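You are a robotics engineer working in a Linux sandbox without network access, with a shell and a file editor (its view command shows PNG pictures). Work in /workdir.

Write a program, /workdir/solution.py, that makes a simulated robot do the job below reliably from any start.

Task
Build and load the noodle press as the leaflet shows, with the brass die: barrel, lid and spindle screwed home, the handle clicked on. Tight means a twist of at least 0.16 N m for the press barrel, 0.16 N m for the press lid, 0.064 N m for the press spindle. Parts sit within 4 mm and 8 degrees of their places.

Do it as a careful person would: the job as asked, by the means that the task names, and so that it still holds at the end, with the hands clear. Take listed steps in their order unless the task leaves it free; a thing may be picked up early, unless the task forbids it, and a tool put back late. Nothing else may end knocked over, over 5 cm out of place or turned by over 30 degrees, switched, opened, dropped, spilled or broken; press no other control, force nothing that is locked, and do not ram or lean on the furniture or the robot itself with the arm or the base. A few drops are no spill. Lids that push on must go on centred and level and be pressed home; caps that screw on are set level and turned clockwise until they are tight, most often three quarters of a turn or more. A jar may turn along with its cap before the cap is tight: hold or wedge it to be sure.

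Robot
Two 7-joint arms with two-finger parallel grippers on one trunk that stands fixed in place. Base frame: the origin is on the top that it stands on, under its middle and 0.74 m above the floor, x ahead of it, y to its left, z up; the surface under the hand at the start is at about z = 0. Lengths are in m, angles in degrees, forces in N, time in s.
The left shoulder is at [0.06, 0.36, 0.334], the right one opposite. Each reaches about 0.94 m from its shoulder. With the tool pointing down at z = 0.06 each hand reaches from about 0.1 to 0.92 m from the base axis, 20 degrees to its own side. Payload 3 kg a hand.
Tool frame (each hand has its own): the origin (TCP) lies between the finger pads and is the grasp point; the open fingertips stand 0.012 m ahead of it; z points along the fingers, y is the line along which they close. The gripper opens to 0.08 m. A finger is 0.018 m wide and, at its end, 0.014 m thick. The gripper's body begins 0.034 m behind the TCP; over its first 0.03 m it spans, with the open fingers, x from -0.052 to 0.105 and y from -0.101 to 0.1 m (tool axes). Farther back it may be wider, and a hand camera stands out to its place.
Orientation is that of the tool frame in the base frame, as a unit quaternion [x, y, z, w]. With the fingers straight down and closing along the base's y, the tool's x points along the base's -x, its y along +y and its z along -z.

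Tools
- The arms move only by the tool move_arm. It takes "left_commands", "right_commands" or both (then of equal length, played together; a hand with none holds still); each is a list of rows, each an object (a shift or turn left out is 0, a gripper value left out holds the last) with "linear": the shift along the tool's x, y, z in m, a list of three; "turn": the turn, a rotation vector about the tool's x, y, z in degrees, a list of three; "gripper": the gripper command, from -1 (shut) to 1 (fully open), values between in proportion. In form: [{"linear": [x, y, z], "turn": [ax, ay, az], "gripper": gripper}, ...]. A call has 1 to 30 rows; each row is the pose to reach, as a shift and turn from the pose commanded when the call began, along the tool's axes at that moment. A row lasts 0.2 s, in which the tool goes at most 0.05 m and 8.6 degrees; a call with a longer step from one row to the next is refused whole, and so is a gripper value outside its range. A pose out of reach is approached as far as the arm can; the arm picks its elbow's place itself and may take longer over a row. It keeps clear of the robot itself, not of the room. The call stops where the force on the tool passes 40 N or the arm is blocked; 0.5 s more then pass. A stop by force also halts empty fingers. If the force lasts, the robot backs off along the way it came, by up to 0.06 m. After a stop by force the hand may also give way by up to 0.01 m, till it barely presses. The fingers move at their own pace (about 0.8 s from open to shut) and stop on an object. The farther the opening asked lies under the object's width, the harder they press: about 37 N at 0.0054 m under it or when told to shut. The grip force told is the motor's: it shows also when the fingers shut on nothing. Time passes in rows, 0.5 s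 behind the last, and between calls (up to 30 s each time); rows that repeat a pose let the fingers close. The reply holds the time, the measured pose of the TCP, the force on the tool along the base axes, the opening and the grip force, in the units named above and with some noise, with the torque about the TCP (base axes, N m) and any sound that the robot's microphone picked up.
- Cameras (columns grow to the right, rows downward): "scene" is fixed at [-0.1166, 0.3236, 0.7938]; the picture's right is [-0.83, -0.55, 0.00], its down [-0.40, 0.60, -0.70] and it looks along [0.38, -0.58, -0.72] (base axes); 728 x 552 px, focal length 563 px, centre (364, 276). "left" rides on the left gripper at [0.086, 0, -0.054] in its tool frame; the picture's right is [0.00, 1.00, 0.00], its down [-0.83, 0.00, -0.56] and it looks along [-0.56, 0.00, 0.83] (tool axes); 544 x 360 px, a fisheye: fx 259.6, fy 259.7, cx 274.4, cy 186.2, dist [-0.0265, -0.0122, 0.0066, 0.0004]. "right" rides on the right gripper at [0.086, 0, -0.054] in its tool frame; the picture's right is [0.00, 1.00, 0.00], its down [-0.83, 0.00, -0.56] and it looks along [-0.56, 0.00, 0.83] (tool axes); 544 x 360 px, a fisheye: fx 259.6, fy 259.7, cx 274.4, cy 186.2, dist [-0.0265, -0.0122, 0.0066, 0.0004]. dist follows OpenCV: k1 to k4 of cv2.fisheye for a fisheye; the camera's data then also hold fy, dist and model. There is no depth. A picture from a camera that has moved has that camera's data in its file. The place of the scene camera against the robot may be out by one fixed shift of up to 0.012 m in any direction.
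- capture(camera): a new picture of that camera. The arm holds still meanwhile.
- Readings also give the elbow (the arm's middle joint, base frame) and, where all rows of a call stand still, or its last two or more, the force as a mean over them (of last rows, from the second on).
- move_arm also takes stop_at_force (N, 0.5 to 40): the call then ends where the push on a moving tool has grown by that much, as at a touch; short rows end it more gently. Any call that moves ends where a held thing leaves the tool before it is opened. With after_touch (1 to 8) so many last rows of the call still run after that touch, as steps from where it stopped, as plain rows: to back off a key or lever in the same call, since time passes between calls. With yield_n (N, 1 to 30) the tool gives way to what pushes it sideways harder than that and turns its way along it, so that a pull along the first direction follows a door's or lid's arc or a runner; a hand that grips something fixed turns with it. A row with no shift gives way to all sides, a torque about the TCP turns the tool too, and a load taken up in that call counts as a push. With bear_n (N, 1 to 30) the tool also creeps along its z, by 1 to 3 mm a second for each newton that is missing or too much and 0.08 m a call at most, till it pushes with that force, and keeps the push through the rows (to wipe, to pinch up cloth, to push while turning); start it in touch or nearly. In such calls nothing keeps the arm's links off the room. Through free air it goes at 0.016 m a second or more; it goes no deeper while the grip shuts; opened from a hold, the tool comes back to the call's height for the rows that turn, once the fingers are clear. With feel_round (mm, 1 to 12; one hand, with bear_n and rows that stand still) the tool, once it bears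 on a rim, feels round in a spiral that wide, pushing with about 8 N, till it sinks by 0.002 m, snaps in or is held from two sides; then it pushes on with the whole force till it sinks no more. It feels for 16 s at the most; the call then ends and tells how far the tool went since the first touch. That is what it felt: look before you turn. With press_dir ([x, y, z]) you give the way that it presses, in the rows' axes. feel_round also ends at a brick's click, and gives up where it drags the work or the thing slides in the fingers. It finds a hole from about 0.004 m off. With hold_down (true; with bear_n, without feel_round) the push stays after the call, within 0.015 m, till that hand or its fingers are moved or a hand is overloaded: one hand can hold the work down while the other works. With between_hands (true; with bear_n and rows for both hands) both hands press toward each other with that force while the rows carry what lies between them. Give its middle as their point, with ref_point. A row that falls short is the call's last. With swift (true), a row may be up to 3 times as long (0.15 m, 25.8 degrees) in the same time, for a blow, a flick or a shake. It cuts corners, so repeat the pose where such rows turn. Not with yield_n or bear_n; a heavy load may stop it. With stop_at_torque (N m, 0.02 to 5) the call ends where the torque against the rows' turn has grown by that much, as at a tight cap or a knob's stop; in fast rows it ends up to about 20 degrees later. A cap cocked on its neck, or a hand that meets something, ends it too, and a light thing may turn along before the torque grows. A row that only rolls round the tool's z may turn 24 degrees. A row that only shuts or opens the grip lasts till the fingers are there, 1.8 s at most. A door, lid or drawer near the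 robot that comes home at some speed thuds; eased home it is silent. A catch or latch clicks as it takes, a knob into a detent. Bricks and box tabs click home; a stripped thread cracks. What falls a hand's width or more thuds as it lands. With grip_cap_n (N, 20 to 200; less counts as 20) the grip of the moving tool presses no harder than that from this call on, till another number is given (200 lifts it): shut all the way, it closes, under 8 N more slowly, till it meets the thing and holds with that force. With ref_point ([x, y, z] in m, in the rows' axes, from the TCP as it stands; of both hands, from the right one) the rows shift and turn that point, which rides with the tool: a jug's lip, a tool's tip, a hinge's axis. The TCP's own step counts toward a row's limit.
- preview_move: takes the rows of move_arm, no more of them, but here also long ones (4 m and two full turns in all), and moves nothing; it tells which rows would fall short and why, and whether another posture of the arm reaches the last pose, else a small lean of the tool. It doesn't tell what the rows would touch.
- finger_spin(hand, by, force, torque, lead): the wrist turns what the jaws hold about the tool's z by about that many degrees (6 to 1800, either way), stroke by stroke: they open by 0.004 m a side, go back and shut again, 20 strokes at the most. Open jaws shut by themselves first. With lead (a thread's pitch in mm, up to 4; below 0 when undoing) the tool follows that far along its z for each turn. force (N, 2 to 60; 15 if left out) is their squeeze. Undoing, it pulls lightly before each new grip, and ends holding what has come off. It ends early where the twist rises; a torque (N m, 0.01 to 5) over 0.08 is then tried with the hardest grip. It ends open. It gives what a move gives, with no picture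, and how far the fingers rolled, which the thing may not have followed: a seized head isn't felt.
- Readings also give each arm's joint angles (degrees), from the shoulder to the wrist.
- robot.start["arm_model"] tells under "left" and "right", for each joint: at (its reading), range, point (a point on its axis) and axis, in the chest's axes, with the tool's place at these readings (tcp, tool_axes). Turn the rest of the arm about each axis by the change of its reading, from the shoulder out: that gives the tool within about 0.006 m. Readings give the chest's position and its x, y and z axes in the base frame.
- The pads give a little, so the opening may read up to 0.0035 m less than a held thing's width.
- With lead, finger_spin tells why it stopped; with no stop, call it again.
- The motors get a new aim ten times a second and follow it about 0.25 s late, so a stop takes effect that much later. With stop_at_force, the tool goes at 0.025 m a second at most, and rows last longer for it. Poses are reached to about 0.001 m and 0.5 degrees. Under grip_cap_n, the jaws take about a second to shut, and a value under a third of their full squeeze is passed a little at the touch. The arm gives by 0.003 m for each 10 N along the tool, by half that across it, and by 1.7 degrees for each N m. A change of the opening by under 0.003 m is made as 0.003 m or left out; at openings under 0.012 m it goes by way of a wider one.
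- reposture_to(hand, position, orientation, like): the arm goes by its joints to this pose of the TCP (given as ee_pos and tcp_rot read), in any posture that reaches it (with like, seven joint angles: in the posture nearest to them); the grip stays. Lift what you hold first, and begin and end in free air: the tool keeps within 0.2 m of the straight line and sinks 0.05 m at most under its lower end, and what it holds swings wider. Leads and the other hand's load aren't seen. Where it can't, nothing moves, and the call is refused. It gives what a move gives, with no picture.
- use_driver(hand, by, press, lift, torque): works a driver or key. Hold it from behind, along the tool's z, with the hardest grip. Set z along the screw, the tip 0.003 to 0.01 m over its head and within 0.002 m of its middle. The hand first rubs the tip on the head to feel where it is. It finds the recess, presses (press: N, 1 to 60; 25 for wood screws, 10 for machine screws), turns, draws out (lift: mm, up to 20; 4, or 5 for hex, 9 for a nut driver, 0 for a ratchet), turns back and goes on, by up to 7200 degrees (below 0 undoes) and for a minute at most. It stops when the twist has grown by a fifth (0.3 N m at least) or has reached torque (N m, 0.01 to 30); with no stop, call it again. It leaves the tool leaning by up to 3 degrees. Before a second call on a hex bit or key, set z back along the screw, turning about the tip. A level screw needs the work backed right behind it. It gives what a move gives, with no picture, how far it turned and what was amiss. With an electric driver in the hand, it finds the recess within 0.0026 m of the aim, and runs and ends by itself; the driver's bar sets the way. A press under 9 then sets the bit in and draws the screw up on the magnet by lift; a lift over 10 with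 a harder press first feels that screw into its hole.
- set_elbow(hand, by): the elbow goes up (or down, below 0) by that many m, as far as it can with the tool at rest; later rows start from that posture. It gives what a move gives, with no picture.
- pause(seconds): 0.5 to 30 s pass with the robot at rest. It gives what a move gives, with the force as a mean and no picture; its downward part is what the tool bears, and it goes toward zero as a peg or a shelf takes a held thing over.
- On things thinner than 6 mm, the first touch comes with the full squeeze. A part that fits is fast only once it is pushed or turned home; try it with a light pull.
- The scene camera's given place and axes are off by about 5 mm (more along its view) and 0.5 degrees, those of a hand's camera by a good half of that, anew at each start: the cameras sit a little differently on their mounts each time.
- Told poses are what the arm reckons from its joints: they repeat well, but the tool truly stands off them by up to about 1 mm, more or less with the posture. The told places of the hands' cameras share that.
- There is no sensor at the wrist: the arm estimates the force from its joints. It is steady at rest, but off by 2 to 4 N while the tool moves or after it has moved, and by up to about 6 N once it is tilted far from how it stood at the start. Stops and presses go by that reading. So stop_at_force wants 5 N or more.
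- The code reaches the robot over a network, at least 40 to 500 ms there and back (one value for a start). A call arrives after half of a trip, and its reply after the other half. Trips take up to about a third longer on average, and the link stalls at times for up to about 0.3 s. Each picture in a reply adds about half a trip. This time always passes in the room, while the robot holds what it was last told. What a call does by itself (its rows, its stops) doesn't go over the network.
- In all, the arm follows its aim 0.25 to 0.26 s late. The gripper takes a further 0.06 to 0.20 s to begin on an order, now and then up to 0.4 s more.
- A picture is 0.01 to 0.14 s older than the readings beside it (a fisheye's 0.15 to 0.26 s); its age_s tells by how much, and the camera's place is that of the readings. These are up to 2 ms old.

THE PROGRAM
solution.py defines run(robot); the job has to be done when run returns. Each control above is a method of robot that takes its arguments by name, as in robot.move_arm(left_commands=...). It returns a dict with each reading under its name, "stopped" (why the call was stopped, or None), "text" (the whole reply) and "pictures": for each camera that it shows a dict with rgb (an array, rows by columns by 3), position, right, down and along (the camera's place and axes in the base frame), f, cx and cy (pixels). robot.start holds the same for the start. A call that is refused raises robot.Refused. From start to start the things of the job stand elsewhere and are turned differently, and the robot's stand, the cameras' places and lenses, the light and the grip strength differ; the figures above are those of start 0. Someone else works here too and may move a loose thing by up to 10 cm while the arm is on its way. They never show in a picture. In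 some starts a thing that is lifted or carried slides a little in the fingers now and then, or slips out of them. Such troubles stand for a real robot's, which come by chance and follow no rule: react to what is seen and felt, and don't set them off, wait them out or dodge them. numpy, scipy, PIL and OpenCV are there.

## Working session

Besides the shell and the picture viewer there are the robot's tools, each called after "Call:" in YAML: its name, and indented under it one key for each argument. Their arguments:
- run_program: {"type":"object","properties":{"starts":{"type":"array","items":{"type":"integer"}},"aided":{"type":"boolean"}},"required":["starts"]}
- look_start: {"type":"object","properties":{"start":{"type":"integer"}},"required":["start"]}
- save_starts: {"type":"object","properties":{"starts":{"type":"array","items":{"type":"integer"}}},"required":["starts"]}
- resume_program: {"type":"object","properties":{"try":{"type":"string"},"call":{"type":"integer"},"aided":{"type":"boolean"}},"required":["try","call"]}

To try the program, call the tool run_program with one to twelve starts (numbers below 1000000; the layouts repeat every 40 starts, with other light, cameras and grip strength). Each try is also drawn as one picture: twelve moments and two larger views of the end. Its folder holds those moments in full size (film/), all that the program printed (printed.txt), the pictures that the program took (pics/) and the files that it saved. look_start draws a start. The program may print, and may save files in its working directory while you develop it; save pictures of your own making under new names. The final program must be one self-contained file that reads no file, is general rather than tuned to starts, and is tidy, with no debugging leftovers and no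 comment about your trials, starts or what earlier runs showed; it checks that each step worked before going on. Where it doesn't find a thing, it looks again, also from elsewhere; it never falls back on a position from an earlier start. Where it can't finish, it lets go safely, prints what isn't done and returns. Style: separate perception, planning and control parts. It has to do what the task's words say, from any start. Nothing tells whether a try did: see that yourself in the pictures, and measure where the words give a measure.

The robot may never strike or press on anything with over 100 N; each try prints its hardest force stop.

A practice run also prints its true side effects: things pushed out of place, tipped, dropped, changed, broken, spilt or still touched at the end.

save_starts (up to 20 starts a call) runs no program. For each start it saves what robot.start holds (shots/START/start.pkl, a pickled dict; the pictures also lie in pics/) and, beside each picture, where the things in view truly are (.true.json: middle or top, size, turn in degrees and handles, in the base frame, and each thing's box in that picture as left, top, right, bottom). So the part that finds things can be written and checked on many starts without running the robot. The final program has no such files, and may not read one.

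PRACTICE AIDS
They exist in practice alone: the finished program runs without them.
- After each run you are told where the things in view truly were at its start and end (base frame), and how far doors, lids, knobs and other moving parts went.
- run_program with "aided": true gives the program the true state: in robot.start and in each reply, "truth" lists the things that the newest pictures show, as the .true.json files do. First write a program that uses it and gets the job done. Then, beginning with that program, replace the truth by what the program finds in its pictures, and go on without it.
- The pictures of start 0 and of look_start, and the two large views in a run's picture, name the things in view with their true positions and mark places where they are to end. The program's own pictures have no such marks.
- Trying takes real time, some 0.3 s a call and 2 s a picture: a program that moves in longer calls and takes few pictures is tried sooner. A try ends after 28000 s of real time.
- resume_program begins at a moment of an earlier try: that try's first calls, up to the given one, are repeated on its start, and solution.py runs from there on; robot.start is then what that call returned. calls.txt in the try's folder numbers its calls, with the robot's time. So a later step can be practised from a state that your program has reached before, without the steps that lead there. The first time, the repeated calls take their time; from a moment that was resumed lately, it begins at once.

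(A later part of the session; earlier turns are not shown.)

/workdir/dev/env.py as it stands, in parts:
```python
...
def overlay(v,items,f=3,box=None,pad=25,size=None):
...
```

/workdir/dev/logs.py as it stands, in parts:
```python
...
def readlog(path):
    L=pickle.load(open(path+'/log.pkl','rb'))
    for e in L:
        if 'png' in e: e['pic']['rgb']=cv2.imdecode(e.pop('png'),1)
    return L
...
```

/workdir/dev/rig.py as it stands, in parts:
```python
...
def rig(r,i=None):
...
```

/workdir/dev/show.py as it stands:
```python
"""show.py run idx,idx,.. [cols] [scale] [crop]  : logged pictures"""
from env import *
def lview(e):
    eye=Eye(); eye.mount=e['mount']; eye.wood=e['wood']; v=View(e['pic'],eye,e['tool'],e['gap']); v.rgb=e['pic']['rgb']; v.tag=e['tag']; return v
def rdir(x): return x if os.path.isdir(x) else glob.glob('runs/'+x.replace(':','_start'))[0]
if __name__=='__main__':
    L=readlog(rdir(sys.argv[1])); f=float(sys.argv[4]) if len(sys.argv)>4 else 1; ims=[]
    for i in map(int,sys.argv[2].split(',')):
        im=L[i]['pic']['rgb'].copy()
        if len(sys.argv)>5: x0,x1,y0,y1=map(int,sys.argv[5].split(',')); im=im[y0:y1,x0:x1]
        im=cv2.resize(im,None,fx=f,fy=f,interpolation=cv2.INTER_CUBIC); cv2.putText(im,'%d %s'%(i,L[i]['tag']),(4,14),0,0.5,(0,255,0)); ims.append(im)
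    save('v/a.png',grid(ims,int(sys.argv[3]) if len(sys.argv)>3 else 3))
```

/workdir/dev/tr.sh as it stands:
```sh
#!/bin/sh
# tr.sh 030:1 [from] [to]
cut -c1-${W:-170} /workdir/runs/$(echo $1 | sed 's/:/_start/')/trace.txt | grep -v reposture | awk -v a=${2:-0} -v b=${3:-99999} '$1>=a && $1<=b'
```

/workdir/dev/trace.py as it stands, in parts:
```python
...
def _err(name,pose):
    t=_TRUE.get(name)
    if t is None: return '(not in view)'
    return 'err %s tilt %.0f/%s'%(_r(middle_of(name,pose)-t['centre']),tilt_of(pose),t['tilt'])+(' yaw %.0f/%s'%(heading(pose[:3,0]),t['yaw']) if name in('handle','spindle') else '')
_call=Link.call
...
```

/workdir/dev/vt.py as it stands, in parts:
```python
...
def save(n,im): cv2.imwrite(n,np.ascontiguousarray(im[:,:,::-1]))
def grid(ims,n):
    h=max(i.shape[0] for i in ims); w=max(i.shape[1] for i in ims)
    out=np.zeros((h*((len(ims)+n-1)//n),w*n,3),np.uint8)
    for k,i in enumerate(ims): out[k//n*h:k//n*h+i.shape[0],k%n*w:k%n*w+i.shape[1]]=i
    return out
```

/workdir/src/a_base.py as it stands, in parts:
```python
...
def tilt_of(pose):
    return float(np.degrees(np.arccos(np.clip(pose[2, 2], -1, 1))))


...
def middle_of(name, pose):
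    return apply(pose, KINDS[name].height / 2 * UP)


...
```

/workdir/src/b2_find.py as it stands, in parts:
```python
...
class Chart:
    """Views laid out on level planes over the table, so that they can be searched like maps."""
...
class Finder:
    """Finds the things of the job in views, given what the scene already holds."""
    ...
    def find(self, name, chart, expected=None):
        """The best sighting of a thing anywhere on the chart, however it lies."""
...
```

```bash
cd /workdir && sed -n '/^class Scene/,$p' src/c_plan.py
```

```text
class Scene:
    """What is known of the table: the robot's own feet, the things of the job, and clutter."""

    WALL = 0.775   # how far ahead the table ends

    def __init__(self, shoulders):
        self.fixed = [drum(0.052, 0, 0.045), Cone((0.012, 0, 0.04), (-0.15, 0, 0.9), 0.036, 0.036),
                      Cone((-0.1, 0, 0.095), (0.072, 0, 0.095), 0.034, 0.034)]
        for x, y, _ in shoulders:
            self.fixed += [drum(0.107, 0, 0.16, at=(x, y)), drum(0.08, 0.16, 0.42, at=(x, y))]
        self.things = {}
        self.press = ["stand"]
        self.clutter = None

    def without(self, name):
        scene = copy(self)
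        scene.things = {other: pose for other, pose in self.things.items() if other != name}
        return scene

    def on_axis(self, height, yaw=0.0):
        """An upright pose on the press's axis."""
        return frame((*self.things["stand"][:2, 3], height), turn(UP, yaw))

    def mount(self, name, pose):
        """Note that a part now sits on the press, as high and turned as in `pose`."""
        height = PARTS[name].home if name == "dough" else pose[2, 3]
        self.things[name] = self.on_axis(height, heading(pose[:3, 0]))
        self.press.append(name)

    def cones(self, names):
        return [cone for name in names if name in self.things
                for cone in cones_of(name, self.things[name])]

    def clearance(self, points, without=()):
        """For each group of points, the room to the nearest obstacle other than the table."""
        cones = self.fixed + self.cones(name for name in self.things if name not in without)
        if self.clutter is None:
            unknown = points[..., 2] - Clutter.TALLEST
        else:
            unknown = self.clutter.clearance(points)
        unknown = np.minimum(unknown, self.WALL - points[..., 0])
        return np.minimum(clearance_from(cones, points), unknown.min(axis=-1))


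@dataclass(frozen=True)
class Part:
    """How a part is held and where it goes.  The last heights are those of its underside."""
    width: float        # between the fingers
    bare: float         # the length of its lower end that the fingers leave free
    middles: tuple      # where along its axis it may be taken when it lies on its side
    wobble: float       # the tilt from which it still settles upright on the table
    rim: float          # where it would catch on the rim of what takes it
    seat: float         # where the hand lets go of it
    home: float         # where it ends
    push: float         # the force with which it is set in
    pitch: float = 0.0  # of its thread, in millimetres
    torque: float = 0.0

    @property
    def thread(self):
        """The turn that takes it from its seat home."""
        return 360 * 1000 * (self.seat - self.home) / self.pitch


PARTS = {
    "die": Part(0.044, 0.006, (0.007,), 35, 0.072, 0.067, 0.067, 10),
    "barrel": Part(0.051, 0.063, (0.074, 0.058, 0.042), 8, 0.081, 0.068, 0.062, 7, 3, 0.4),
    "dough": Part(0.040, 0.046, (0.042, 0.030), 4, 0.154, 0.110, 0.081, 6),
    "piston": Part(0.044, 0.011, (0.013,), 25, 0.154, 0.144, 0.141, 10),
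    "lid": Part(0.058, 0.008, (0.015,), 25, 0.154, 0.149, 0.143, 7, 3, 0.4),
    "spindle": Part(0.020, 0.068, (0.079,), 0, 0.180, 0.179, 0.167, 6, 4, 0.2),
    "handle": Part(0.026, 0.004, (), 42, 0.267, 0.254, 0.253, 14),
}
HANDLE_YAW = 90.0
STARTING_TURN = 150


@dataclass
class Grasp:
    arm: object
    name: str
    tool: np.ndarray
    in_hand: np.ndarray
    opening: float
    cost: float
    view: View = None   # of the part in the fingers, before it was lifted

    @property
    def style(self):
        """What all grasps share that hold a part in the same way but for a turn about its axis."""
        axis, place = self.in_hand[:3, 2], self.in_hand[:3, 3]
        return (self.arm.name, self.name, *np.rint(20 * axis), *np.rint(500 * place))


@dataclass
class Transfer:
    """One grasp and where it takes the part: onto the press, or to another pose on the table."""
    grasp: Grasp
    goal: np.ndarray
    rest: np.ndarray = None   # how it then comes to lie, if on the table


@dataclass
class Shove:
    """A shift of a part along the table, with the fingertips behind it or on its top."""
    arm: object
    tool: np.ndarray
    shift: np.ndarray
    on_top: bool


class Planner:
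    """Chooses arms, grasps, viewpoints and routes that keep clear of everything in the scene."""

    LEAST_ROOM = 0.003
    LEAST_MARGIN = 4.0
    HOVER = 0.06
    SHOVE_OPENING = 0.018
    HEIGHTS = np.arange(0.03, 0.43, 0.01)
    OPEN = np.array([0.42, 0.2])   # a place where the left arm has room all round

    def __init__(self, scene, arms):
        self.scene, self.arms = scene, arms
        self.failures = []   # poses at which taking or shoving a part has not worked
        self.barred = {arm: [] for arm in arms}   # tool poses that an arm has found no way to

    def doubt(self, pose):
        return sum(2 * alike(pose, failure, 0.012, 20) for failure in self.failures)

    @staticmethod
    def burden(arm):
        """The points of the hand and of what it holds, and the name of that."""
        points, grasp = hand_points(arm.gap), arm.grasp
        if grasp is None:
            return points, ()
        return np.vstack([points, apply(grasp.in_hand, surface_of(grasp.name))]), (grasp.name,)

    def room(self, arm, tools, joints, points, without=()):
        """At each pose: the room around these points of the hand and around the arm, and the
        height of the lowest of them."""
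        points, links = apply(tools, points), arm.kinematics.links(joints)[:, 5:]
        hand, rest = (np.minimum(self.scene.clearance(each, without),
                                 clearance_from([arm.kinematics.other_shoulder], each))
                      for each in (points, links))
        return (np.min([hand, rest - LINK_RADIUS + 0.02, self.elbow_room(arm, joints, (0,))], axis=0),
                np.minimum(points[..., 2].min(axis=1), links[..., 2].min(axis=1) - LINK_RADIUS))

    def elbow_room(self, arm, joints, sags=(-55, -30, 0, 30, 55)):
        """The room between the forearm and the press, wherever the arm may put its elbow."""
        forearm = arm.kinematics.forearm(joints, sags)
        return clearance_from(self.scene.cones(self.scene.press), forearm) - LINK_RADIUS - 0.01

    def rate(self, arm, tools, points, without=(), hover=HOVER):
        """The cost of working at each pose and of coming down to it; infinite where unfit."""
        costs = np.full(len(tools), np.inf)
        placed = apply(tools, points)
        fit = np.flatnonzero((placed[..., 2].min(axis=1) > 0.0015)
                             & (self.scene.clearance(placed, without) > self.LEAST_ROOM))
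        if len(fit):
            stages = np.concatenate([tools[fit], shifted(tools[fit], hover * UP)])
            joints, margin = arm.kinematics.solve(stages)
            room, lowest = self.room(arm, stages, joints, points, without)
            margin, room, lowest = (values.reshape(2, -1).min(axis=0)
                                    for values in (margin, room, lowest))
            lean = np.arccos(np.clip(-tools[fit, 2, 2], -1, 1))
            elbow, wrist = joints[:len(fit), [3, 6]].T
            cost = (0.012 / np.clip(room, 1e-4, 0.03) + 12 / np.clip(margin, 0.01, 30)
                    + np.abs(wrist + 45) / 500 + np.maximum(elbow - 145, 0) / 50 + lean * (1 + lean))
            cost += np.clip(3 - arm.kinematics.passing_room(joints[:len(fit)]) / 0.03, 0, 1.5)
            cost += np.clip(1 - self.elbow_room(arm, joints[:len(fit)]) / 0.03, 0, 1.5)
            good = (room > self.LEAST_ROOM) & (margin > self.LEAST_MARGIN) & (lowest > 0.0015)
            costs[fit[good]] = cost[good]
        for pose in self.barred[arm]:
            costs += 3 * ((np.linalg.norm(tools[:, :3, 3] - pose[:3, 3], axis=1) < 0.08)
                          & (np.sum(tools[:, :3, :3] * pose[:3, :3], axis=(1, 2)) > 2.8))
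        return costs

    def viewpoint(self, arm, target, reach, yaw, lean=0.0, spread=180):
        """The fit pose nearest to this yaw and lean whose camera sees `target` from `reach` away."""
        choices = np.array([(swing, tip) for swing in range(-spread, spread + 1, 15)
                            for tip in (0, -15, 15, -30, 30)])
        tools = np.array([frame(target, hand_axes(yaw + swing, lean + tip))
                          @ frame(-CAMERA_PLACE - reach * CAMERA_SIGHT) for swing, tip in choices])
        costs = self.rate(arm, tools, hand_points(arm.gap), hover=0.01)
        costs += np.abs(choices) @ (1 / 60, 1 / 12)
        return tools[np.argmin(costs)] if np.isfinite(costs.min()) else None

    def grasp_poses(self, name, pose, step):
        """Tool poses that take a part, at every `step` degrees of the hand's yaw and lean."""
        part, axis = PARTS[name], pose[:3, 2]
        leans = np.arange(-60, 61, step)
        if name == "handle" and axis[2] < 0.7:
            return [frame(apply(pose, (along, 0, 0.0125)),
                          turn(pose[:3, 0], roll) @ hand_axes(heading(pose[:3, 0]) + flip, lean))
                    for along in (0.03, -0.03) for flip in (0, 180) for roll in (0, 10, -10)
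                    for lean in (0, 20, -20)]
        if abs(axis[2]) < 0.7:
            return [frame(apply(pose, along * UP), hand_axes(heading(axis) + flip, lean))
                    for along in part.middles for flip in (0, 180) for lean in leans]
        yaws = {"handle": (0, 180), "spindle": range(0, 360, 60)}.get(name, np.arange(0, 360, step))
        poses = []
        for lean in leans[np.abs(leans) <= 45]:
            dip = apply(frame(axes=hand_axes(0, lean)), finger_points(0))[:, 2].min()
            along = part.bare - dip if axis[2] > 0 else min(0.014, KINDS[name].height / 2)
            poses += [frame(apply(pose, along * UP), hand_axes(heading(pose[:3, 0]) + yaw, lean))
                      for yaw in yaws]
        return poses

    def grasps(self, name, pose, step=15, spares=(0.018, 0.010)):
        """The fit grasps on a part at `pose`: the best of each style, the best first."""
        found = []
        for spare in spares:
            opening = min(PARTS[name].width + spare, 0.08)
            tools = np.array(self.grasp_poses(name, pose, step))
            lowest = apply(tools, finger_points(opening))[..., 2].min(axis=1)
            tools[:, 2, 3] += np.maximum(0.0025 - lowest, 0)
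            tools = tools[clearance_from(cones_of(name, pose), apply(tools, HAND_BODY)) > 0.001]
            doubts = [self.doubt(tool) for tool in tools]
            for arm in self.arms:
                costs = self.rate(arm, tools, hand_points(opening), (name,)) + 0.012 / spare + doubts
                found += [Grasp(arm, name, tool, np.linalg.inv(tool) @ pose, opening, cost)
                          for tool, cost in zip(tools, costs) if np.isfinite(cost)]
        styles = {}
        for grasp in sorted(found, key=lambda grasp: grasp.cost):
            styles.setdefault(grasp.style, grasp)
        return list(styles.values())

    def seat(self, grasp):
        """The best pose on the press for a part that is held this way, and its cost."""
        name, part, yaws = grasp.name, PARTS[grasp.name], np.arange(0, 360, 15)
        poses = np.array([self.scene.on_axis(part.seat, yaw) for yaw in yaws])
        tools = poses @ np.linalg.inv(grasp.in_hand)
        costs = self.rate(grasp.arm, tools, hand_points(part.width + 0.012), [*self.scene.press, name],
                          hover=part.rim - part.seat + 0.03)
        press = self.scene.cones(self.scene.press)
        costs[clearance_from(press, apply(tools, finger_points(part.width))) < 0.0002] = np.inf
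        costs[clearance_from(press, apply(tools, HAND_BODY)) < 0.005] = np.inf
        if name == "spindle":
            costs = np.max([np.roll(costs, ahead) for ahead in range(STARTING_TURN // 15 + 2)], 0)
        if name == "handle":
            costs += np.abs(wrap(yaws - HANDLE_YAW, 180)) / 30
        return poses[np.argmin(costs)], costs.min()

    def from_above(self, name, arms):
        """An arm and an upright tool pose for it that takes a part where it sits on the press."""
        pose = self.scene.things[name]
        height = max(pose[2, 3], PARTS[name].rim - 0.04) + PARTS[name].bare + FINGERTIP
        yaws = heading(pose[:3, 0]) + np.arange(0, 360, 180 if name == "handle" else 15)
        choices = []
        for rank, arm in enumerate(arms):
            tools = np.array([frame(self.scene.on_axis(height)[:3, 3], hand_axes(yaw)) for yaw in yaws])
            costs = self.rate(arm, tools, hand_points(0.08), self.scene.press, hover=0.05)
            costs += 0.5 * rank + np.array([angle_between(tool, arm.aim) for tool in tools]) / 1000
            choices.append((costs.min(), rank, arm, tools[np.argmin(costs)]))
        cost, _, arm, tool = min(choices)
        if not np.isfinite(cost):
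            raise Trouble(f"neither hand gets at the {name} on the press")
        return arm, tool

    def straight_to_press(self, grasps):
        """The best transfer with one of these grasps that ends on the press, or None."""
        best, least = None, np.inf
        for grasp in grasps:
            if grasp.cost + 0.8 < least:
                goal, cost = self.seat(grasp)
                if grasp.cost + cost < least:
                    best, least = Transfer(grasp, goal), grasp.cost + cost
        return best

    def spots(self, name, near, count=8):
        """Places on the bare table with much room around them, the best first."""
        places = box_points(np.arange(0.16, 0.56, 0.02), np.arange(-0.5, 0.51, 0.02), (0.008,))
        places = places[self.scene.clutter.bare(places)]
        room = self.scene.clearance(places[:, None], (name,))
        merit = np.where(room > 0.045, np.minimum(room, 0.13), -np.inf)
        merit -= 0.04 * np.linalg.norm(places - near, axis=1)
        chosen = []
        while len(chosen) < count and np.isfinite(merit.max()):
            chosen.append(places[np.argmax(merit)])
            merit[np.linalg.norm(places - chosen[-1], axis=1) < 0.09] = -np.inf
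        return chosen

    def attitudes(self, grasp):
        """Ways to tip the held part and let go, each as: how many quarter turns from upright it
        then rests, its axes when let go, its axes at rest, and a cost."""
        name, pose = grasp.name, grasp.tool @ grasp.in_hand
        pivot = pose[:3, 0] if name == "handle" else grasp.tool[:3, 1]
        now = np.degrees(np.arctan2(np.cross(UP, pose[:3, 2]) @ pivot, pose[2, 2]))
        for rest in KINDS[name].rests:
            wobble = PARTS[name].wobble if rest == 0 or name == "handle" else 6
            for angle in {wrap(rest), wrap(-rest)}:
                swing = wrap(angle - now)
                if abs(swing) < 100 and rest < abs(now) + 20:
                    for short in np.unique(np.linspace(0, wobble * (abs(swing) > 45), 4)):
                        yield (round(rest / 90), turn(pivot, swing - np.sign(swing) * short)
                               @ pose[:3, :3], turn(pivot, swing) @ pose[:3, :3], short / 15)

    def lay_downs(self, grasp, spots):
        """Fit ways to set the held part on these spots, each as: its quarter turns from upright,
        a cost, its pose when let go, and its pose at rest."""
        name, yaws, ways = grasp.name, range(0, 360, 30), []
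        points = np.vstack([hand_points(grasp.opening), apply(grasp.in_hand, surface_of(name))])
        for quarters, held, settled, penalty in self.attitudes(grasp):
            poses = np.array([on_table(name, turn(UP, yaw) @ held, spot)
                              for spot in spots for yaw in yaws])
            tools = poses @ np.linalg.inv(grasp.in_hand)
            drop = max(0.003 - apply(tools[0], hand_points(grasp.opening))[:, 2].min(), 0)
            if drop > 0.0006 * PARTS[name].wobble:
                continue
            costs = self.rate(grasp.arm, shifted(tools, (drop + 0.002) * UP), points, (name,))
            for index, row in enumerate(costs.reshape(len(spots), -1)):
                pose = shifted(poses[index * len(yaws) + np.argmin(row)], drop * UP)
                rest = on_table(name, pose[:3, :3] @ held.T @ settled, spots[index])
                ways.append((quarters, row.min() + penalty + 100 * drop + 0.1 * index, pose, rest))
        return sorted((way for way in ways if np.isfinite(way[1])), key=lambda way: way[:2])

    def sweeps(self, name, shifts, without=()):
        """Which of these shifts a part can make from where it is without running into anything."""
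        skin = apply(self.scene.things[name], surface_of(name))
        stages = np.linspace(0 * shifts, shifts, 9)[:, :, None]
        room = self.scene.clearance(skin + stages, (name, *without))
        return np.all(room > np.minimum(room[0] - 0.003, 0.002), axis=0)

    def transfer(self, name):
        """The next move that brings a part on toward the press, or None if it can't be taken."""
        pose = self.scene.things[name]
        if pose[2, 3] < 0.05 and not self.sweeps(name, 0.1 * UP[None], ("block", "saucer"))[0]:
            return None
        spots = self.spots(name, pose[:3, 3])
        for options in ({}, {"step": 5, "spares": (0.007,)}):
            grasps = self.grasps(name, pose, **options)
            direct = self.straight_to_press(grasps)
            if direct:
                return direct
            ways = [(quarters, grasp.cost + cost, Transfer(grasp, goal, rest))
                    for grasp in grasps[:16]
                    for quarters, cost, goal, rest in self.lay_downs(grasp, spots)[:6]]
            for quarters, _, transfer in sorted(ways, key=lambda way: way[:2])[:12]:
                if 0 < quarters < round(tilt_of(pose) / 90) or self.straight_to_press(
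                        self.grasps(name, transfer.rest, spares=(0.018,))):
                    return transfer
        return None

    def shoves(self, name, shift):
        """Yields each arm's best way to give a part this shift, with its cost."""
        pose, way = self.scene.things[name], unit(shift)
        skin, points = apply(pose, surface_of(name)), hand_points(self.SHOVE_OPENING)
        top = np.append(middle_of(name, pose)[:2], skin[:, 2].max())
        swings, leans = box_points(range(0, 360, 30), (0, 20, -20, 35, -35, 50, -50), (0,))[:, :2].T
        above = np.array([frame(top, hand_axes(heading(way) + swing, lean)) @ frame(-FINGERTIP * UP)
                          for swing, lean in zip(swings, leans)])
        fingers = apply(above, finger_points(self.SHOVE_OPENING))
        above[:, 2, 3] += top[2] - fingers[..., 2].min(axis=1)
        backward = (skin @ way).min() - (fingers @ way).max(axis=1) - 0.006
        behind = shifted(above, np.outer(backward, way) - 0.6 * top[2] * UP)
        askew = 0.7 * (swings % 180 > 0) + 0.8 * (swings % 90 > 0)
        in_the_way = clearance_from(cones_of(name, pose), apply(behind, points)) < 0.003
        rolls = 45 < tilt_of(pose) < 135 and abs(way @ pose[:3, 2]) < 0.95
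        tools = np.concatenate([behind, above])
        doubts = np.concatenate([np.where(in_the_way, np.inf, askew), askew + (9 if rolls else 2)])
        for arm in self.arms:
            costs = doubts + sum(self.rate(arm, shifted(tools, share * shift), points, (name,))
                                 for share in (0, 0.5, 1)) / 1.5
            best = np.argmin(costs)
            yield costs[best], Shove(arm, tools[best], shift, best >= len(behind))

    def shove(self, name):
        """How to get a hemmed-in part into the open, in a way that has not been tried here."""
        pose = self.scene.things[name]
        lengthwise = heading(pose[:3, 2 if tilt_of(pose) > 45 else 0])
        shifts = np.array([reach * level(lengthwise + swing)
                           for swing in range(0, 360, 30) for reach in (0.035, 0.065, 0.1)])
        shifts = shifts[self.sweeps(name, shifts)]
        attempts = [frame(pose[:3, 3], turn(UP, heading(shift))) for shift in shifts]
        outlooks = []
        for shift, attempt in zip(shifts, attempts):
            after = shifted(pose, shift)
            room = self.scene.clearance(apply(after, surface_of(name)), (name,))
            grasps = self.grasps(name, after, spares=(0.018,))
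            outlooks.append((grasps[0].cost if grasps else 10) - 30 * min(room, 0.05)
                            + 2 * self.doubt(attempt))
        best, least = None, np.inf
        for index in np.argsort(outlooks):
            if outlooks[index] + 2 < least:
                for cost, shove in self.shoves(name, shifts[index]):
                    if outlooks[index] + cost < least:
                        best, least = (shove, attempts[index]), outlooks[index] + cost
        if best is None:
            raise Trouble(f"the {name} can't be taken where it lies")
        self.failures.append(best[1])
        return best[0]

    def ascent(self, arm, pose, slants):
        """The postures on a straight way up from a pose, at each of HEIGHTS or as high as the arm
        gets.  The way slants out toward the open, by the first of `slants` that gets it up."""
        rises = np.maximum(self.HEIGHTS - pose[2, 3], 0)[:, None]
        outward = unit(np.append(self.OPEN * (1, arm.side) - pose[:2, 3], 0))
        best, highest = None, -np.inf
        for slant in slants:
            tools = shifted(np.tile(pose, (len(rises), 1, 1)), rises * (UP + slant * outward))
            joints, margin = arm.kinematics.solve(tools)
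            room, _ = self.room(arm, tools, joints, *self.burden(arm))
            free = np.cumprod((margin > 1) & (room > min(room[0] - 0.001, self.LEAST_ROOM))).sum()
            if free and tools[free - 1, 2, 3] > highest + 0.03:
                best, highest = joints[np.minimum(np.arange(len(joints)), free - 1)], tools[free - 1, 2, 3]
            if highest > 0.24:
                break
        return best

    def route(self, arm, goal, slants):
        """Up, across and down to `goal`, as low as is safe: the postures that begin and end the
        way across, or None if there is no free way."""
        firsts, lasts = self.ascent(arm, arm.aim, slants), self.ascent(arm, goal, slants)
        if lasts is None:
            return None
        if firsts is None or np.abs(firsts[0] - arm.joints)[[4, 6]].max() > 150:
            firsts = [arm.joints] * len(lasts)
        best, most = None, -np.inf
        for first, last in zip(firsts[::3], lasts[::3]):
            joints = np.linspace(first, last, 24)
            room = np.min([*self.room(arm, arm.kinematics.tools(joints), joints, *self.burden(arm)),
                           self.elbow_room(arm, joints)], axis=0)
            wanted = min(0.03, room[0] - 0.002, room[-1] - 0.002)
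            score = min(room.min() - wanted, 0) + min(room.min() - 0.02, 0)
            if score > most + 1e-4 and room.min() > min(room[0] - 0.001, self.LEAST_ROOM):
                best, most = (first, last), score
            if score == 0:
                break
        return best

    def staging(self, arm, pose):
        """A pose high up in the open, if possible near this one and turned like it."""
        places = np.linspace((*pose[:2, 3], 0.4), (*self.OPEN * (1, arm.side), 0.4), 5)
        tools = np.array([frame(place, axes) for axes in (pose[:3, :3], hand_axes(0)) for place in places])
        costs = self.rate(arm, tools, *self.burden(arm), hover=0.0)
        return tools[np.argmin(costs + np.arange(len(tools)) / 5)]
```

```bash
cd /workdir && W=130 dev/tr.sh 050:13 700 915 | grep -v "plan\|handle\|feel"; python3 dev/show.py 050:13 48,49,53,56,58,59,61,62,66 3 1; cat runs/04[1-9]*/trace.txt runs/050*/trace.txt | grep "see .* spindle .*tilt 87" | awk '{gsub(/[\[\],]/,""); e=sqrt($8*$8+$9*$9); printf "%s:%d ", $5,e}'
```

```text
 716.2  see 52 block 0.00 False err [-1.8, 0.7, 0.0] tilt 0/0
 716.2  see 52 spindle 0.22 True err [-142.0, -187.6, -18.8] tilt 87/61 yaw 152/-90.0
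 741.3  see 54 block 0.49 True err [-1.2, 0.5, 0.0] tilt 0/0
 741.3  see 54 spindle 0.17 True err [2.6, 12.1, -12.8] tilt 87/61 yaw -9/-90.0
 748.6  see 55 block 0.35 True err [-0.7, -0.3, 0.0] tilt 0/0
 748.6  see 55 spindle 0.28 True err [4.8, 9.1, -18.8] tilt 87/61 yaw 175/-90.0
 748.6  shove spindle right push [437.8, -347.4, 23.1] [5.2, 64.8, 0.0] lean 20 swing 0 cpu 4.8
 759.7  see 56 block 0.36 True err [-1.3, 0.4, 0.0] tilt 0/0
 759.7  see 56 spindle 0.37 True err [0.4, 11.0, -18.8] tilt 87/61 yaw -180/-90.0
 785.0  see 58 block 0.47 True err [-0.9, -0.5, 0.0] tilt 0/0
 785.0  see 58 block 0.57 True err [-0.9, -0.5, 0.0] tilt 0/0
 785.0  see 58 spindle 0.12 True err [-0.9, 5.5, -18.8] tilt 87/62 yaw -179/-96.0
 785.0  shove spindle right push [444.0, -310.3, 23.1] [-1.7, 65.0, 0.0] lean 20 swing -0 cpu 5.4
 796.7  see 59 block 0.04 False err [3.9, -28.3, 0.0] tilt 0/0
 796.7  see 59 spindle 0.41 True err [-1.2, 11.5, -18.8] tilt 87/62 yaw -179/-96.0
 807.6    move_arm stopped in row 13 (right hand): the arm was blocked (forearm on something o  
 821.8  see 61 block 0.48 True err [-0.3, -0.9, 0.0] tilt 0/0
 821.8  see 61 block 0.57 True err [-0.3, -0.9, 0.0] tilt 0/0
 821.8  see 61 spindle 0.12 True err [-1.4, 5.8, -18.8] tilt 87/61 yaw -177/-87.0
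 821.8  shove spindle right push [447.9, -290.9, 23.1] [-3.8, 64.9, 0.0] lean 20 swing 0 cpu 5.0
 833.2  see 62 block 0.03 False err [5.4, -28.3, 0.0] tilt 0/0
 833.2  see 62 spindle 0.39 True err [-2.7, 11.2, -18.8] tilt 87/61 yaw 180/-87.0
 845.1    move_arm stopped in row 11 (right hand): the arm was blocked (forearm on something o  
 859.3  see 64 block 0.55 True err [-0.3, -0.3, 0.0] tilt 0/0
 859.3  see 64 block 0.58 True err [-0.3, -0.3, 0.0] tilt 0/0
 859.3  see 64 spindle 0.10 True err [-1.5, 7.3, -18.8] tilt 87/61 yaw 170/-86.0
 859.3 TROUBLE the spindle keeps turning up elsewhere
 859.3 RECOVER spindle [0.448, -0.172, 0.26]
 874.3  see 66 block 0.52 True err [-1.0, -0.0, 0.0] tilt 0/0
 874.3  see 66 block 0.56 True err [-1.0, -0.1, 0.0] tilt 0/0
 874.3  see 66 spindle 0.16 True err [7.8, 5.4, -18.8] tilt 87/61 yaw 174/-86.0
 874.3  shove spindle right top [451.8, -219.8, 36.4] [-10.7, -99.4, 0.0] lean 50 swing 0 cpu 4.0
 890.0  see 67 block 0.25 True err [-0.6, -1.6, 0.0] tilt 0/0
 890.0  see 67 spindle 0.27 True err [-0.4, 5.1, -18.8] tilt 87/61 yaw -178/-86.0
 900.1   wipe [441.6, -319.0, 32.1] [0.8, -1.1, 0.4]
 913.5  see 69 block 0.55 True err [-1.4, 0.1, 0.0] tilt 0/0
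 913.5  see 69 block 0.59 True err [-1.4, 0.0, 0.0] tilt 0/0
 913.5  see 69 spindle 0.21 True err [5.9, 5.5, -18.8] tilt 87/62 yaw 176/-91.0
 913.5  shove spindle right push [445.2, -285.1, 23.1] [5.0, 64.8, 0.0] lean 20 swing 0 cpu 5.1
0.16:3 0.16:3 0.28:3 0.27:2 0.27:2 0.19:1 0.28:2 0.21:2 0.12:248 0.17:248 0.12:240 0.22:235 0.17:12 0.28:10 0.37:11 0.12:5 0.41:11 0.12:5 0.39:11 0.10:7 0.16:9 0.27:5 0.21:8 0.44:11 0.15:6 0.41:11 0.13:5 0.19:5 0.11:5 0.29:8 0.27:55 0.11:6 0.17:8 0.38:11 0.15:5 0.37:13 0.12:10 0.23:4 0.16:6 0.20:16 0.21:7 0.23:17 0.22:1 0.29:3 0.23:0 0.20:2 0.28:3 0.19:0 0.29:2 0.23:0 0.24:0 0.25:1 0.27:1 0.25:2 0.15:4 0.33:4 0.13:2 
```

View /workdir/v/a.png

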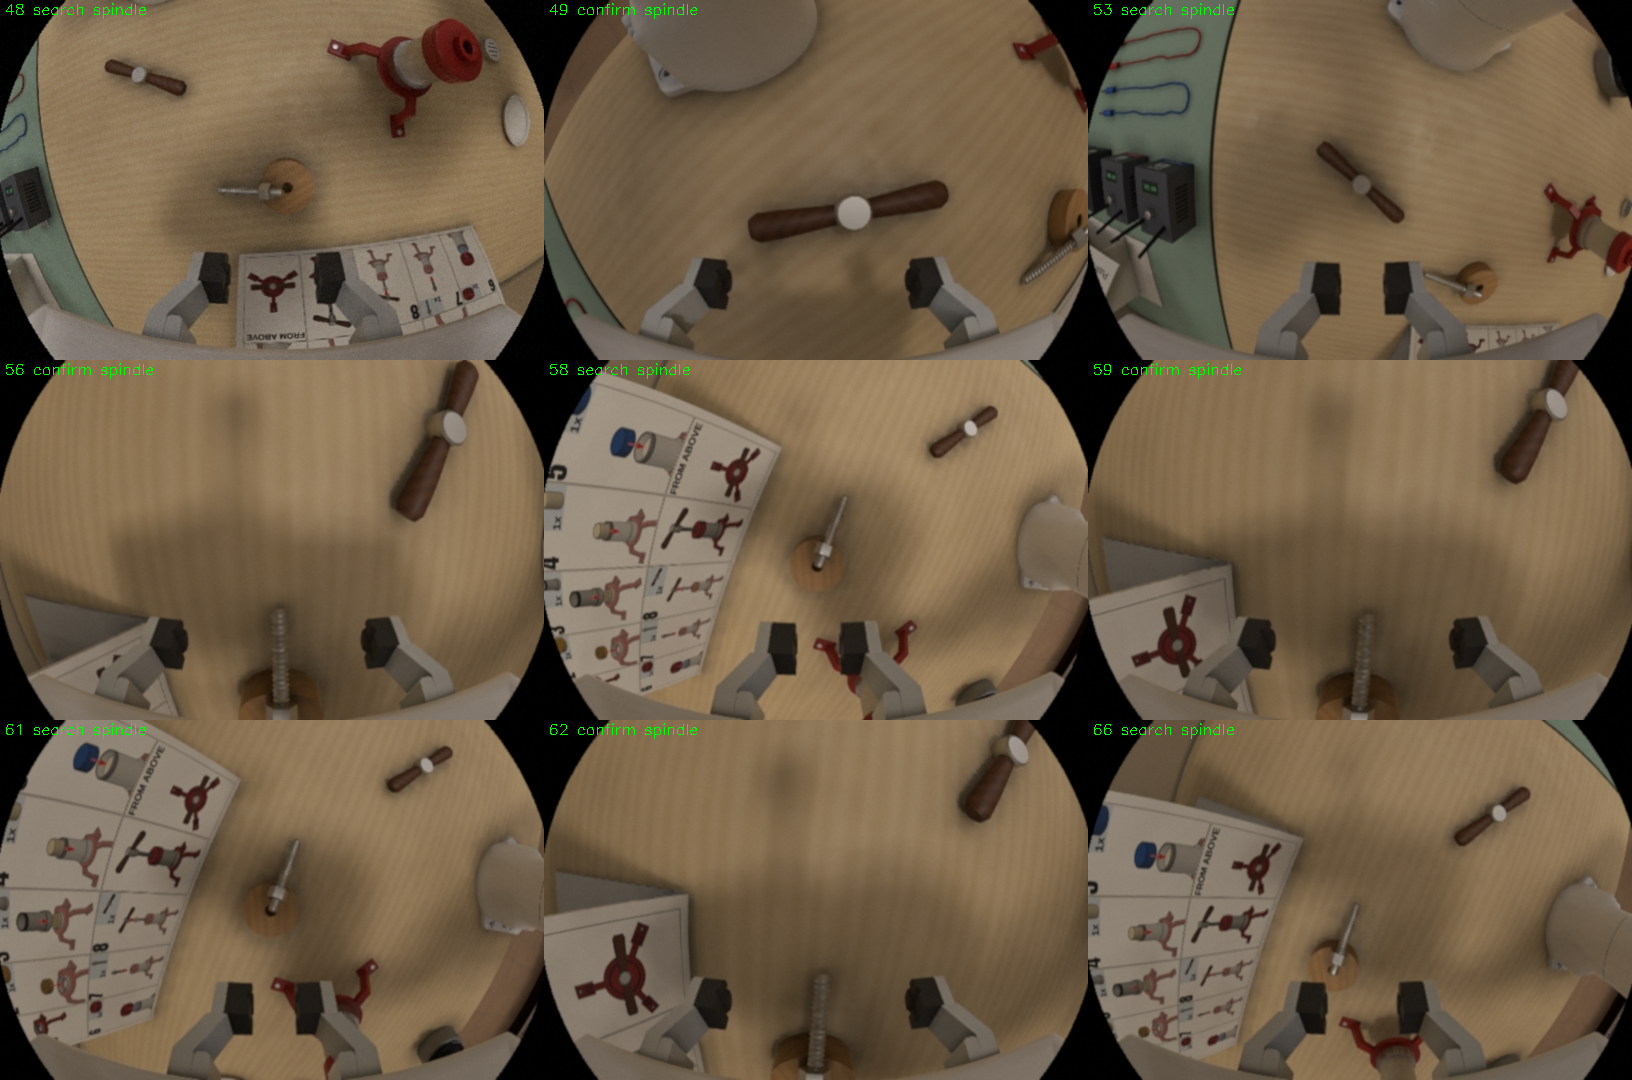

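```bash
cd /workdir && sed -n '1,/^class Finder/p' src/b2_find.py | sed -n '1,125p'; cat dev/rig.py | head -30; grep -n "def overlay" -A14 dev/env.py; grep -c "forearm on" runs/*/trace.txt | grep -v ":0"
```

```text
def bodies(cones):
    return [cone.surface(rings=2, around=20) for cone in cones]


def grown(mask, pixels):
    return cv2.dilate(mask, np.ones((2 * int(pixels) + 1,) * 2, np.uint8)) > 0


def share_of(batches, presumed, weight=50):
    """The mean of some batches of values, drawn toward a presumed one if they are few."""
    values = np.concatenate(batches)
    return (values.sum() + presumed * weight) / (len(values) + weight)


def likeness_of(name, pose, views, others):
    """How much of a thing's silhouette has its colour; and how far that colour ends at the
    silhouette and gives way to the bare table."""
    kind, inside, beside, beyond, wood = KINDS[name], [], [], [], []
    mirrors = name == "barrel" and abs(pose[2, 2]) > 0.9   # on end, it shows the table, darkened
    for view in views:
        shape = view.cover(bodies(cones_of(name, pose)))
        core = view.cover(bodies(cone.placed(pose) for cone in kind.plain or kind.solids))
        width = 1 + 0.004 * view.focal[0] / distance(view.camera, pose)
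        edge, near, far = (grown(shape, 2 + step * width) for step in range(3))
        seen = view.free > 0
        bare = seen & (view.cover(bodies(others), spare=2) == 0)
        within = seen & ~grown(1 - core, 1)
        dark = np.clip(-4 * view.shine[within] - 0.4, 0, 1)
        inside.append(np.maximum(likeness(view.tint[within], kind.colour), mirrors * dark))
        close, distant = (view.tint[bare & band] for band in (near & ~edge, far & ~near))
        beside.append(likeness(close, kind.colour))
        beyond.append(likeness(distant, kind.colour))
        wood.append(likeness(distant, "wood"))
    spill = max(share_of(beside, 0.2) - share_of(beyond, 0.2), 0)
    return share_of(inside, 0.0, 10), share_of(wood, 0.8) * (1 - spill)


class Chart:
    """Views laid out on level planes over the table, so that they can be searched like maps."""

    CELL = 0.003

    def __init__(self, views, middle=(0.39, 0.0), half=(0.35, 0.75)):
        self.views = views
        self.corner = np.subtract(middle[:2], half)
        cells = np.indices(np.rint(2 * np.array(half) / self.CELL).astype(int) + 1)
        self.places = self.corner + self.CELL * np.moveaxis(cells, 0, -1)

    def layers(self, colour, height, hidden):
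        """For each view: where it sees the colour at this height, where it sees at all, and
        how steeply it looks down."""
        points = np.dstack([self.places, np.full(self.places.shape[:2], height)])
        for view in self.views:
            pixels = view.project(points)
            seen = sample(view.free * (1 - view.cover(bodies(hidden), spare=2)), pixels)
            yield (likeness(sample(view.tint, pixels), colour), seen,
                   unit(view.camera[:3, 3] - points)[..., 2])

    def mosaic(self, colour, height, hidden):
        """Where the colour shows at this height, going by the steepest views, and where any
        view sees at all."""
        total = weight = 0
        for like, seen, steep in self.layers(colour, height, hidden):
            total, weight = total + like * seen * steep ** 8, weight + seen * steep ** 8
        known = np.minimum(weight / 0.02, 1).astype(np.float32)
        return (total / (weight + 1e-6) * known).astype(np.float32), known

    @cached_property
    def openness(self):
        """How much of the table around each place is bare wood."""
        wood, known = (ndimage.uniform_filter(each, 41) for each in self.mosaic("wood", 0.0, ()))
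        return (wood + 0.02) / (known + 0.04)

    def sections(self, name, pose, heights):
        """The signed distance from a thing's solids, on small level grids around the origin."""
        ticks = np.arange(-38, 39) * self.CELL
        points = np.stack(np.meshgrid(ticks, ticks, heights, indexing="ij"), -1)
        return np.min([cone.clearance(points) for cone in cones_of(name, pose)], axis=0)

    def candidates(self, name, rest, hidden, count=4):
        """The likeliest poses of a thing that rests on the table at the angle `rest`."""
        kind, pose = KINDS[name], resting(name, rest)
        heights = np.arange(0.001, 0.1, 0.003)
        sections = self.sections(name, pose, heights)
        areas = np.sum(sections < 0, axis=(0, 1))
        like, known = self.mosaic(kind.colour, heights[areas > 0.93 * areas.max()][-1], hidden)

        def share(mask):
            hits, seen = (cv2.filter2D(each, -1, mask / mask.sum(), borderType=cv2.BORDER_CONSTANT)
                          for each in (like, known))
            return hits / (seen + 0.1)

        yaws = np.arange(0, (kind.period or 1) if rest % 180 == 0 else 180, 10)
        plans = [ndimage.rotate(sections.min(axis=2), yaw, reshape=False, order=1, cval=1.0)
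                 for yaw in yaws]
        scores = np.array([share(plan < 0) - share(np.abs(plan - 0.009) < 0.005) for plan in plans])
        scores *= np.minimum(0.4 + 1.5 * self.openness, 1)
        best, score = np.argmax(scores, axis=0), np.max(scores, axis=0)
        peaks = np.argwhere((score == ndimage.maximum_filter(score, 13))
                            & (score > max(0.15, 0.5 * score.max())))
        peaks = sorted(map(tuple, peaks), key=lambda cell: -score[cell])[:count]
        return [resting(name, rest, yaws[best[cell]] + flip, self.places[cell])
                for cell in peaks for flip in ((0,) if rest % 180 == 0 else (0, 180))]


class Clutter:
    """Whatever else stands on the table, as the distance from it.

    Its footprint is where no view sees wood, apart from the known things and their shadows.  It
    is taken to be no taller than it is wide, and to slope away as a propped-up leaflet does.
    """

    CELL = 0.006
    TALLEST = 0.28

    def __init__(self, chart, known):
        self.chart, self.known = chart, known
        wood = sightings = 0
        for like, seen, _ in chart.layers("wood", 0.0, [cone.padded(0.01) for cone in known]):
            wood = np.maximum(wood, ndimage.uniform_filter(like * seen, 3))
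            sightings = sightings + seen
        footprint = ndimage.binary_opening((wood < 0.5) & (sightings > 0.9), np.ones((3, 3)))
        footprint = ndimage.binary_closing(footprint, np.ones((3, 3)))[::2, ::2]
"""rig(run): scene + planner rebuilt from a logged run (survey views for the clutter, things from log entry i)"""
from env import *
class FA:
    def __init__(s,st,n):
        s.name=n; s.kinematics=Kinematics(st,n); s.side=s.kinematics.side; s.gap=.08; s.parked=False; s.grasp=None
        s.aim=frame((0.42,0.44*s.side,0.36),hand_axes(0)); s.joints=s.kinematics.solve(s.aim[None])[0][0]
def rig(r,i=None):
    r='runs/'+r.replace(':','_start'); k=int(r.split('start')[1]); cache='/tmp/rig_%s.pkl'%r.split('/')[1]
    st=pickle.load(open('shots/%d/start.pkl'%(k%20),'rb')); arms=[FA(st,n) for n in('left','right')]; sc=Scene([a.kinematics.shoulder for a in arms])
    if not os.path.exists(cache):
        L=readlog(r); n=next(j for j,e in enumerate(L) if not e['tag'].startswith('sweep')); vs=[]
        for e in L[:n]:
            eye=Eye(); eye.wood=[x for x in L[n:] if x['arm']==e['arm']][0]['wood']; vs.append(View(e['pic'],eye,e['tool'],e['gap']))
        sc.things=dict(L[n]['things']); cl=Clutter(Chart(vs),sc.fixed+sc.cones(KINDS))
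        cl.chart=cl.known=None; pickle.dump((cl.__dict__,[(e['tag'],e['things'],e['mounted']) for e in L]),open(cache,'wb'))
    d,S=pickle.load(open(cache,'rb')); sc.clutter=Clutter.__new__(Clutter); sc.clutter.__dict__=d
    if i is None: i=next(j for j,e in enumerate(S) if e[0].startswith('confirm'))
    sc.things={k:v.copy() for k,v in S[i][1].items()}; sc.press=list(S[i][2])
    return sc,Planner(sc,arms)
def plot(sc,c,half=.22,n=440,extra=(),mark=None):
    a=(np.arange(n)/n*2-1)*half; P=np.stack([c[0]-a[:,None]+0*a,c[1]-a[None]+0*a[:,None],0*a[:,None]+0*a],-1)
    h=ndimage.map_coordinates(sc.clutter.heights,np.moveaxis(((P-sc.clutter.corner)/Clutter.CELL)[...,:2],-1,0),order=0)
    im=np.zeros((n,n,3),np.uint8)+30; im[h>0]=np.c_[np.clip(90+h[h>0]*1500,0,255),0*h[h>0]+60,0*h[h>0]+60]
    f=lambda p:np.rint(np.stack([(c[1]-p[...,1])/half+1,(c[0]-p[...,0])/half+1],-1)*n/2).astype(np.int32)
    for name,cones in [('',sc.fixed)]+[(k,sc.cones([k])) for k in sc.things]:
        for cone in cones: cv2.polylines(im,[cv2.convexHull(f(cone.surface(2,24)))],True,(255,255,0) if name==mark else (200,200,200),1)
    for pts in extra:
        for p in f(pts): cv2.circle(im,tuple(p.tolist()),1,(0,255,0),-1)
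    return im
26:def overlay(v,items,f=3,box=None,pad=25,size=None):
27-    im=cv2.resize(v.rgb,None,fx=f,fy=f,interpolation=cv2.INTER_CUBIC); allp=[]
28-    im=np.clip(im*(110/max(np.median(v.rgb),60)),0,255).astype(np.uint8)
29-    cs,_=cv2.findContours(cv2.resize(v.free,None,fx=f,fy=f).round().astype(np.uint8),cv2.RETR_LIST,cv2.CHAIN_APPROX_NONE); cv2.drawContours(im,cs,-1,(255,0,255),1)
30-    for j,(n,pose) in enumerate(items):
31-        E=Edges(v,n,pose,3); allp.append(E.pixels)
32-        for u,w in E.pixels: cv2.circle(im,(int(round((u+.5)*f-.5)),int(round((w+.5)*f-.5))),1,[(0,255,0),(0,255,255),(255,255,0)][j%3],-1)
33-    if size:
34-        c=(allp[0].mean(0) if len(allp[0]) else np.array([272,180]))*f; im=cv2.getRectSubPix(im,(size,size),tuple(map(float,c)))
35-    cv2.putText(im,v.tag,(3,13),0,.45,(255,255,255))
36-    return im
37-def prepared(r):
38-    L=readlog(r); eyes={a:Eye() for a in('left','right')}; set_wood(eyes,L); T=truth(L[:8]); S={}
39-    for a in eyes:
40-        vs=[mkview(e,eyes) for e in L if e['tag']=='stand' and e['arm']==a]
runs/047_start53/trace.txt:4
runs/050_start13/trace.txt:5
```

```bash
cd /workdir && grep -h "forearm on" runs/050_start13/trace.txt | cut -c1-120; sed -n '/^class Clutter/,/^class Finder/p' src/b2_find.py | tail -62; cat > dev/s5.py <<'E'
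from show import *
from rig import rig
r=sys.argv[1]; name=sys.argv[2]; L=readlog(rdir(r)); ims=[]
for grp in sys.argv[3:]:
    idx=list(map(int,grp.split(','))); sc,pl=rig(r,idx[-1]); vs=[lview(L[i]) for i in idx]; F=Finder(sc)
    near=middle_of(name,sc.things[name]); tr=[t for t in L[idx[-1]]['truth'] if name in t['name'] and 'block' not in t['name']]
    one=len(idx)==1
    s=F.find(name,Chart(vs,near,(.12,.12) if one else (.2,.2)),sc.things[name] if one else None)
    print(grp,'score %.2f support %.2f fill %.2f apart %.2f odds %.2f'%(s.score,s.support,s.fill,s.apart,s.odds),'tilt %.0f'%tilt_of(s.pose),tr and (np.round(1000*(middle_of(name,s.pose)-tr[0]['centre'])).tolist(),tr[0]['tilt']))
    ims+=[overlay(v,[(name,s.pose)],size=330) for v in vs]
save('v/a.png',grid(ims,5))
E
sed -n '/^class Sighting/,/^class Finder/p' src/b2_find.py | head -5; PYTHONPATH=dev python3 dev/s5.py 050:13 spindle 47,48 49 50,51 52 55 56 57,58
```

```text
 807.6    move_arm stopped in row 13 (right hand): the arm was blocked (forearm on something o  
 845.1    move_arm stopped in row 11 (right hand): the arm was blocked (forearm on something o  
 937.6    move_arm stopped in row 15 (right hand): the arm was blocked (forearm on something o  
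 975.5    move_arm stopped in row 10 (right hand): the arm was blocked (forearm on something o  
1099.6    move_arm stopped in row 9 (right hand): the arm was blocked (forearm on something ou  
        footprint = ndimage.binary_opening((wood < 0.5) & (sightings > 0.9), np.ones((3, 3)))
        footprint = ndimage.binary_closing(footprint, np.ones((3, 3)))[::2, ::2]
        labels, _ = ndimage.label(footprint)
        widths = np.sqrt(np.bincount(labels.ravel()))[labels] * self.CELL
        depths = np.zeros(footprint.shape)
        for row in range(1, len(depths)):
            depths[row] = (depths[row - 1] + self.CELL) * footprint[row]
        slope = 1.8 * ndimage.maximum_filter1d(depths, 9, axis=1)
        self.heights = np.minimum(np.minimum(slope, widths), self.TALLEST) * footprint
        levels = np.arange(0, self.TALLEST + 0.08, self.CELL)
        self.field = ndimage.distance_transform_edt(levels >= self.heights[..., None]) * self.CELL
        self.corner = np.append(chart.corner, 0.0)
        self.wood = ndimage.uniform_filter(wood, 9)[::2, ::2]
        self.widths = widths * footprint

    def without(self, cones):
        """The clutter that is left when something in it has been recognised."""
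        return Clutter(self.chart, self.known + cones)

    def under(self, points, layer):
        return ndimage.map_coordinates(layer, ((points - self.corner) / self.CELL)[:, :2].T, order=0)

    def bare(self, points):
        """Which of these points lie over wood that was in plain sight."""
        return self.under(points, self.wood) > 0.7

    def bulky(self, points):
        """Which of these points lie in something far bigger than any part."""
        return self.under(points, self.widths) > 0.13

    def clearance(self, points):
        cells = np.moveaxis((points - self.corner) / self.CELL, -1, 0)
        return ndimage.map_coordinates(self.field, cells, order=1, mode="nearest") - self.CELL / 2


@dataclass
class Sighting:
    """A pose, and the shares of: the outline that lies on edges, the silhouette that has the right
    colour, and the surroundings that show only the table."""
    pose: np.ndarray
    support: float = 0.0
    fill: float = 1.0
    free: float = 1.0
    odds: float = 1.0

    @property
    def score(self):
        return self.odds * self.support * self.fill * self.free ** 2


CARRIERS = {"dough": ("saucer", 0.004), "spindle": ("block", 0.006)}


def wood_tone(views):
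    """The chroma that most of the table has in these views."""
    points = box_points(np.linspace(0.15, 0.5, 30), np.linspace(-0.6, 0.5, 80), (0,))
    pixels = [view.project(points) for view in views]
    return np.median(np.vstack([sample(view.chroma, each)[sample(view.free, each) > 0.99]
                                for view, each in zip(views, pixels)]), axis=0)


class Finder:
class Sighting:
    """A pose, and the shares of: the outline that lies on edges, the silhouette that has the right
    colour, and the surroundings that show only the table."""
    pose: np.ndarray
    support: float = 0.0Traceback (most recent call last):
  File "/workdir/dev/s5.py", line 1, in <module>
    from show import *
  File "/workdir/dev/show.py", line 2, in <module>
    from env import *
  File "/workdir/dev/env.py", line 3, in <module>
    from logs import readlog,save,grid
  File "/workdir/dev/logs.py", line 1, in <module>
    import pickle,cv2,numpy as np,sys
ModuleNotFoundError: No module named 'cv2'
```

```bash
cd /workdir && sed -i 's/s.apart/s.free/' dev/s5.py && python3 dev/s5.py 050:13 spindle 47,48 49 50,51 52 55 56 57,58; grep -n "" runs/050_start13/calls.txt | awk '$2>795 && $2<812' | cut -c1-200; grep -h "forearm on" runs/047_start53/trace.txt | cut -c1-160
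```

```text
47,48 score 0.12 support 0.25 fill 0.64 apart 0.96 odds 0.80 tilt 87 ([-193.0, -157.0, -19.0], 61)
49 score 0.17 support 0.31 fill 0.57 apart 0.93 odds 1.10 tilt 87 ([-198.0, -151.0, -19.0], 61)
50,51 score 0.22 support 0.33 fill 0.87 apart 0.97 odds 0.80 tilt 87 ([0.0, 0.0, -13.0], 61)
52 score 0.22 support 0.44 fill 0.45 apart 1.00 odds 1.10 tilt 87 ([-142.0, -188.0, -19.0], 61)
55 score 0.27 support 0.41 fill 0.89 apart 0.97 odds 0.80 tilt 87 ([5.0, 7.0, -19.0], 61)
56 score 0.37 support 0.42 fill 0.82 apart 0.99 odds 1.10 tilt 87 ([0.0, 11.0, -19.0], 61)
57,58 score 0.15 support 0.26 fill 0.83 apart 0.96 odds 0.80 tilt 87 ([-163.0, -226.0, -19.0], 62)
348:348 795.3 s move_arm
349:349 796.7 s move_arm
350:350 796.9 s capture
351:351 798.7 s move_arm
352:352 800.2 s move_arm
353:353 803.0 s move_arm
354:354 804.5 s move_arm
355:355 807.6 s move_arm
356:356 809.0 s move_arm
357:357 810.9 s move_arm
358:358 811.1 s preview_move
1341.6    move_arm stopped in row 4 (left hand): the arm was blocked (forearm on something out  
1341.6 TROUBLE the left arm did not get through: stopped in row 4 (left hand): the arm was blocked (forearm on something outside); the commanded pose is no
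1368.9    move_arm stopped in row 4 (left hand): the arm was blocked (forearm on something out  
1368.9 TROUBLE the left arm did not get through: stopped in row 4 (left hand): the arm was blocked (forearm on something outside); the commanded pose is no
```

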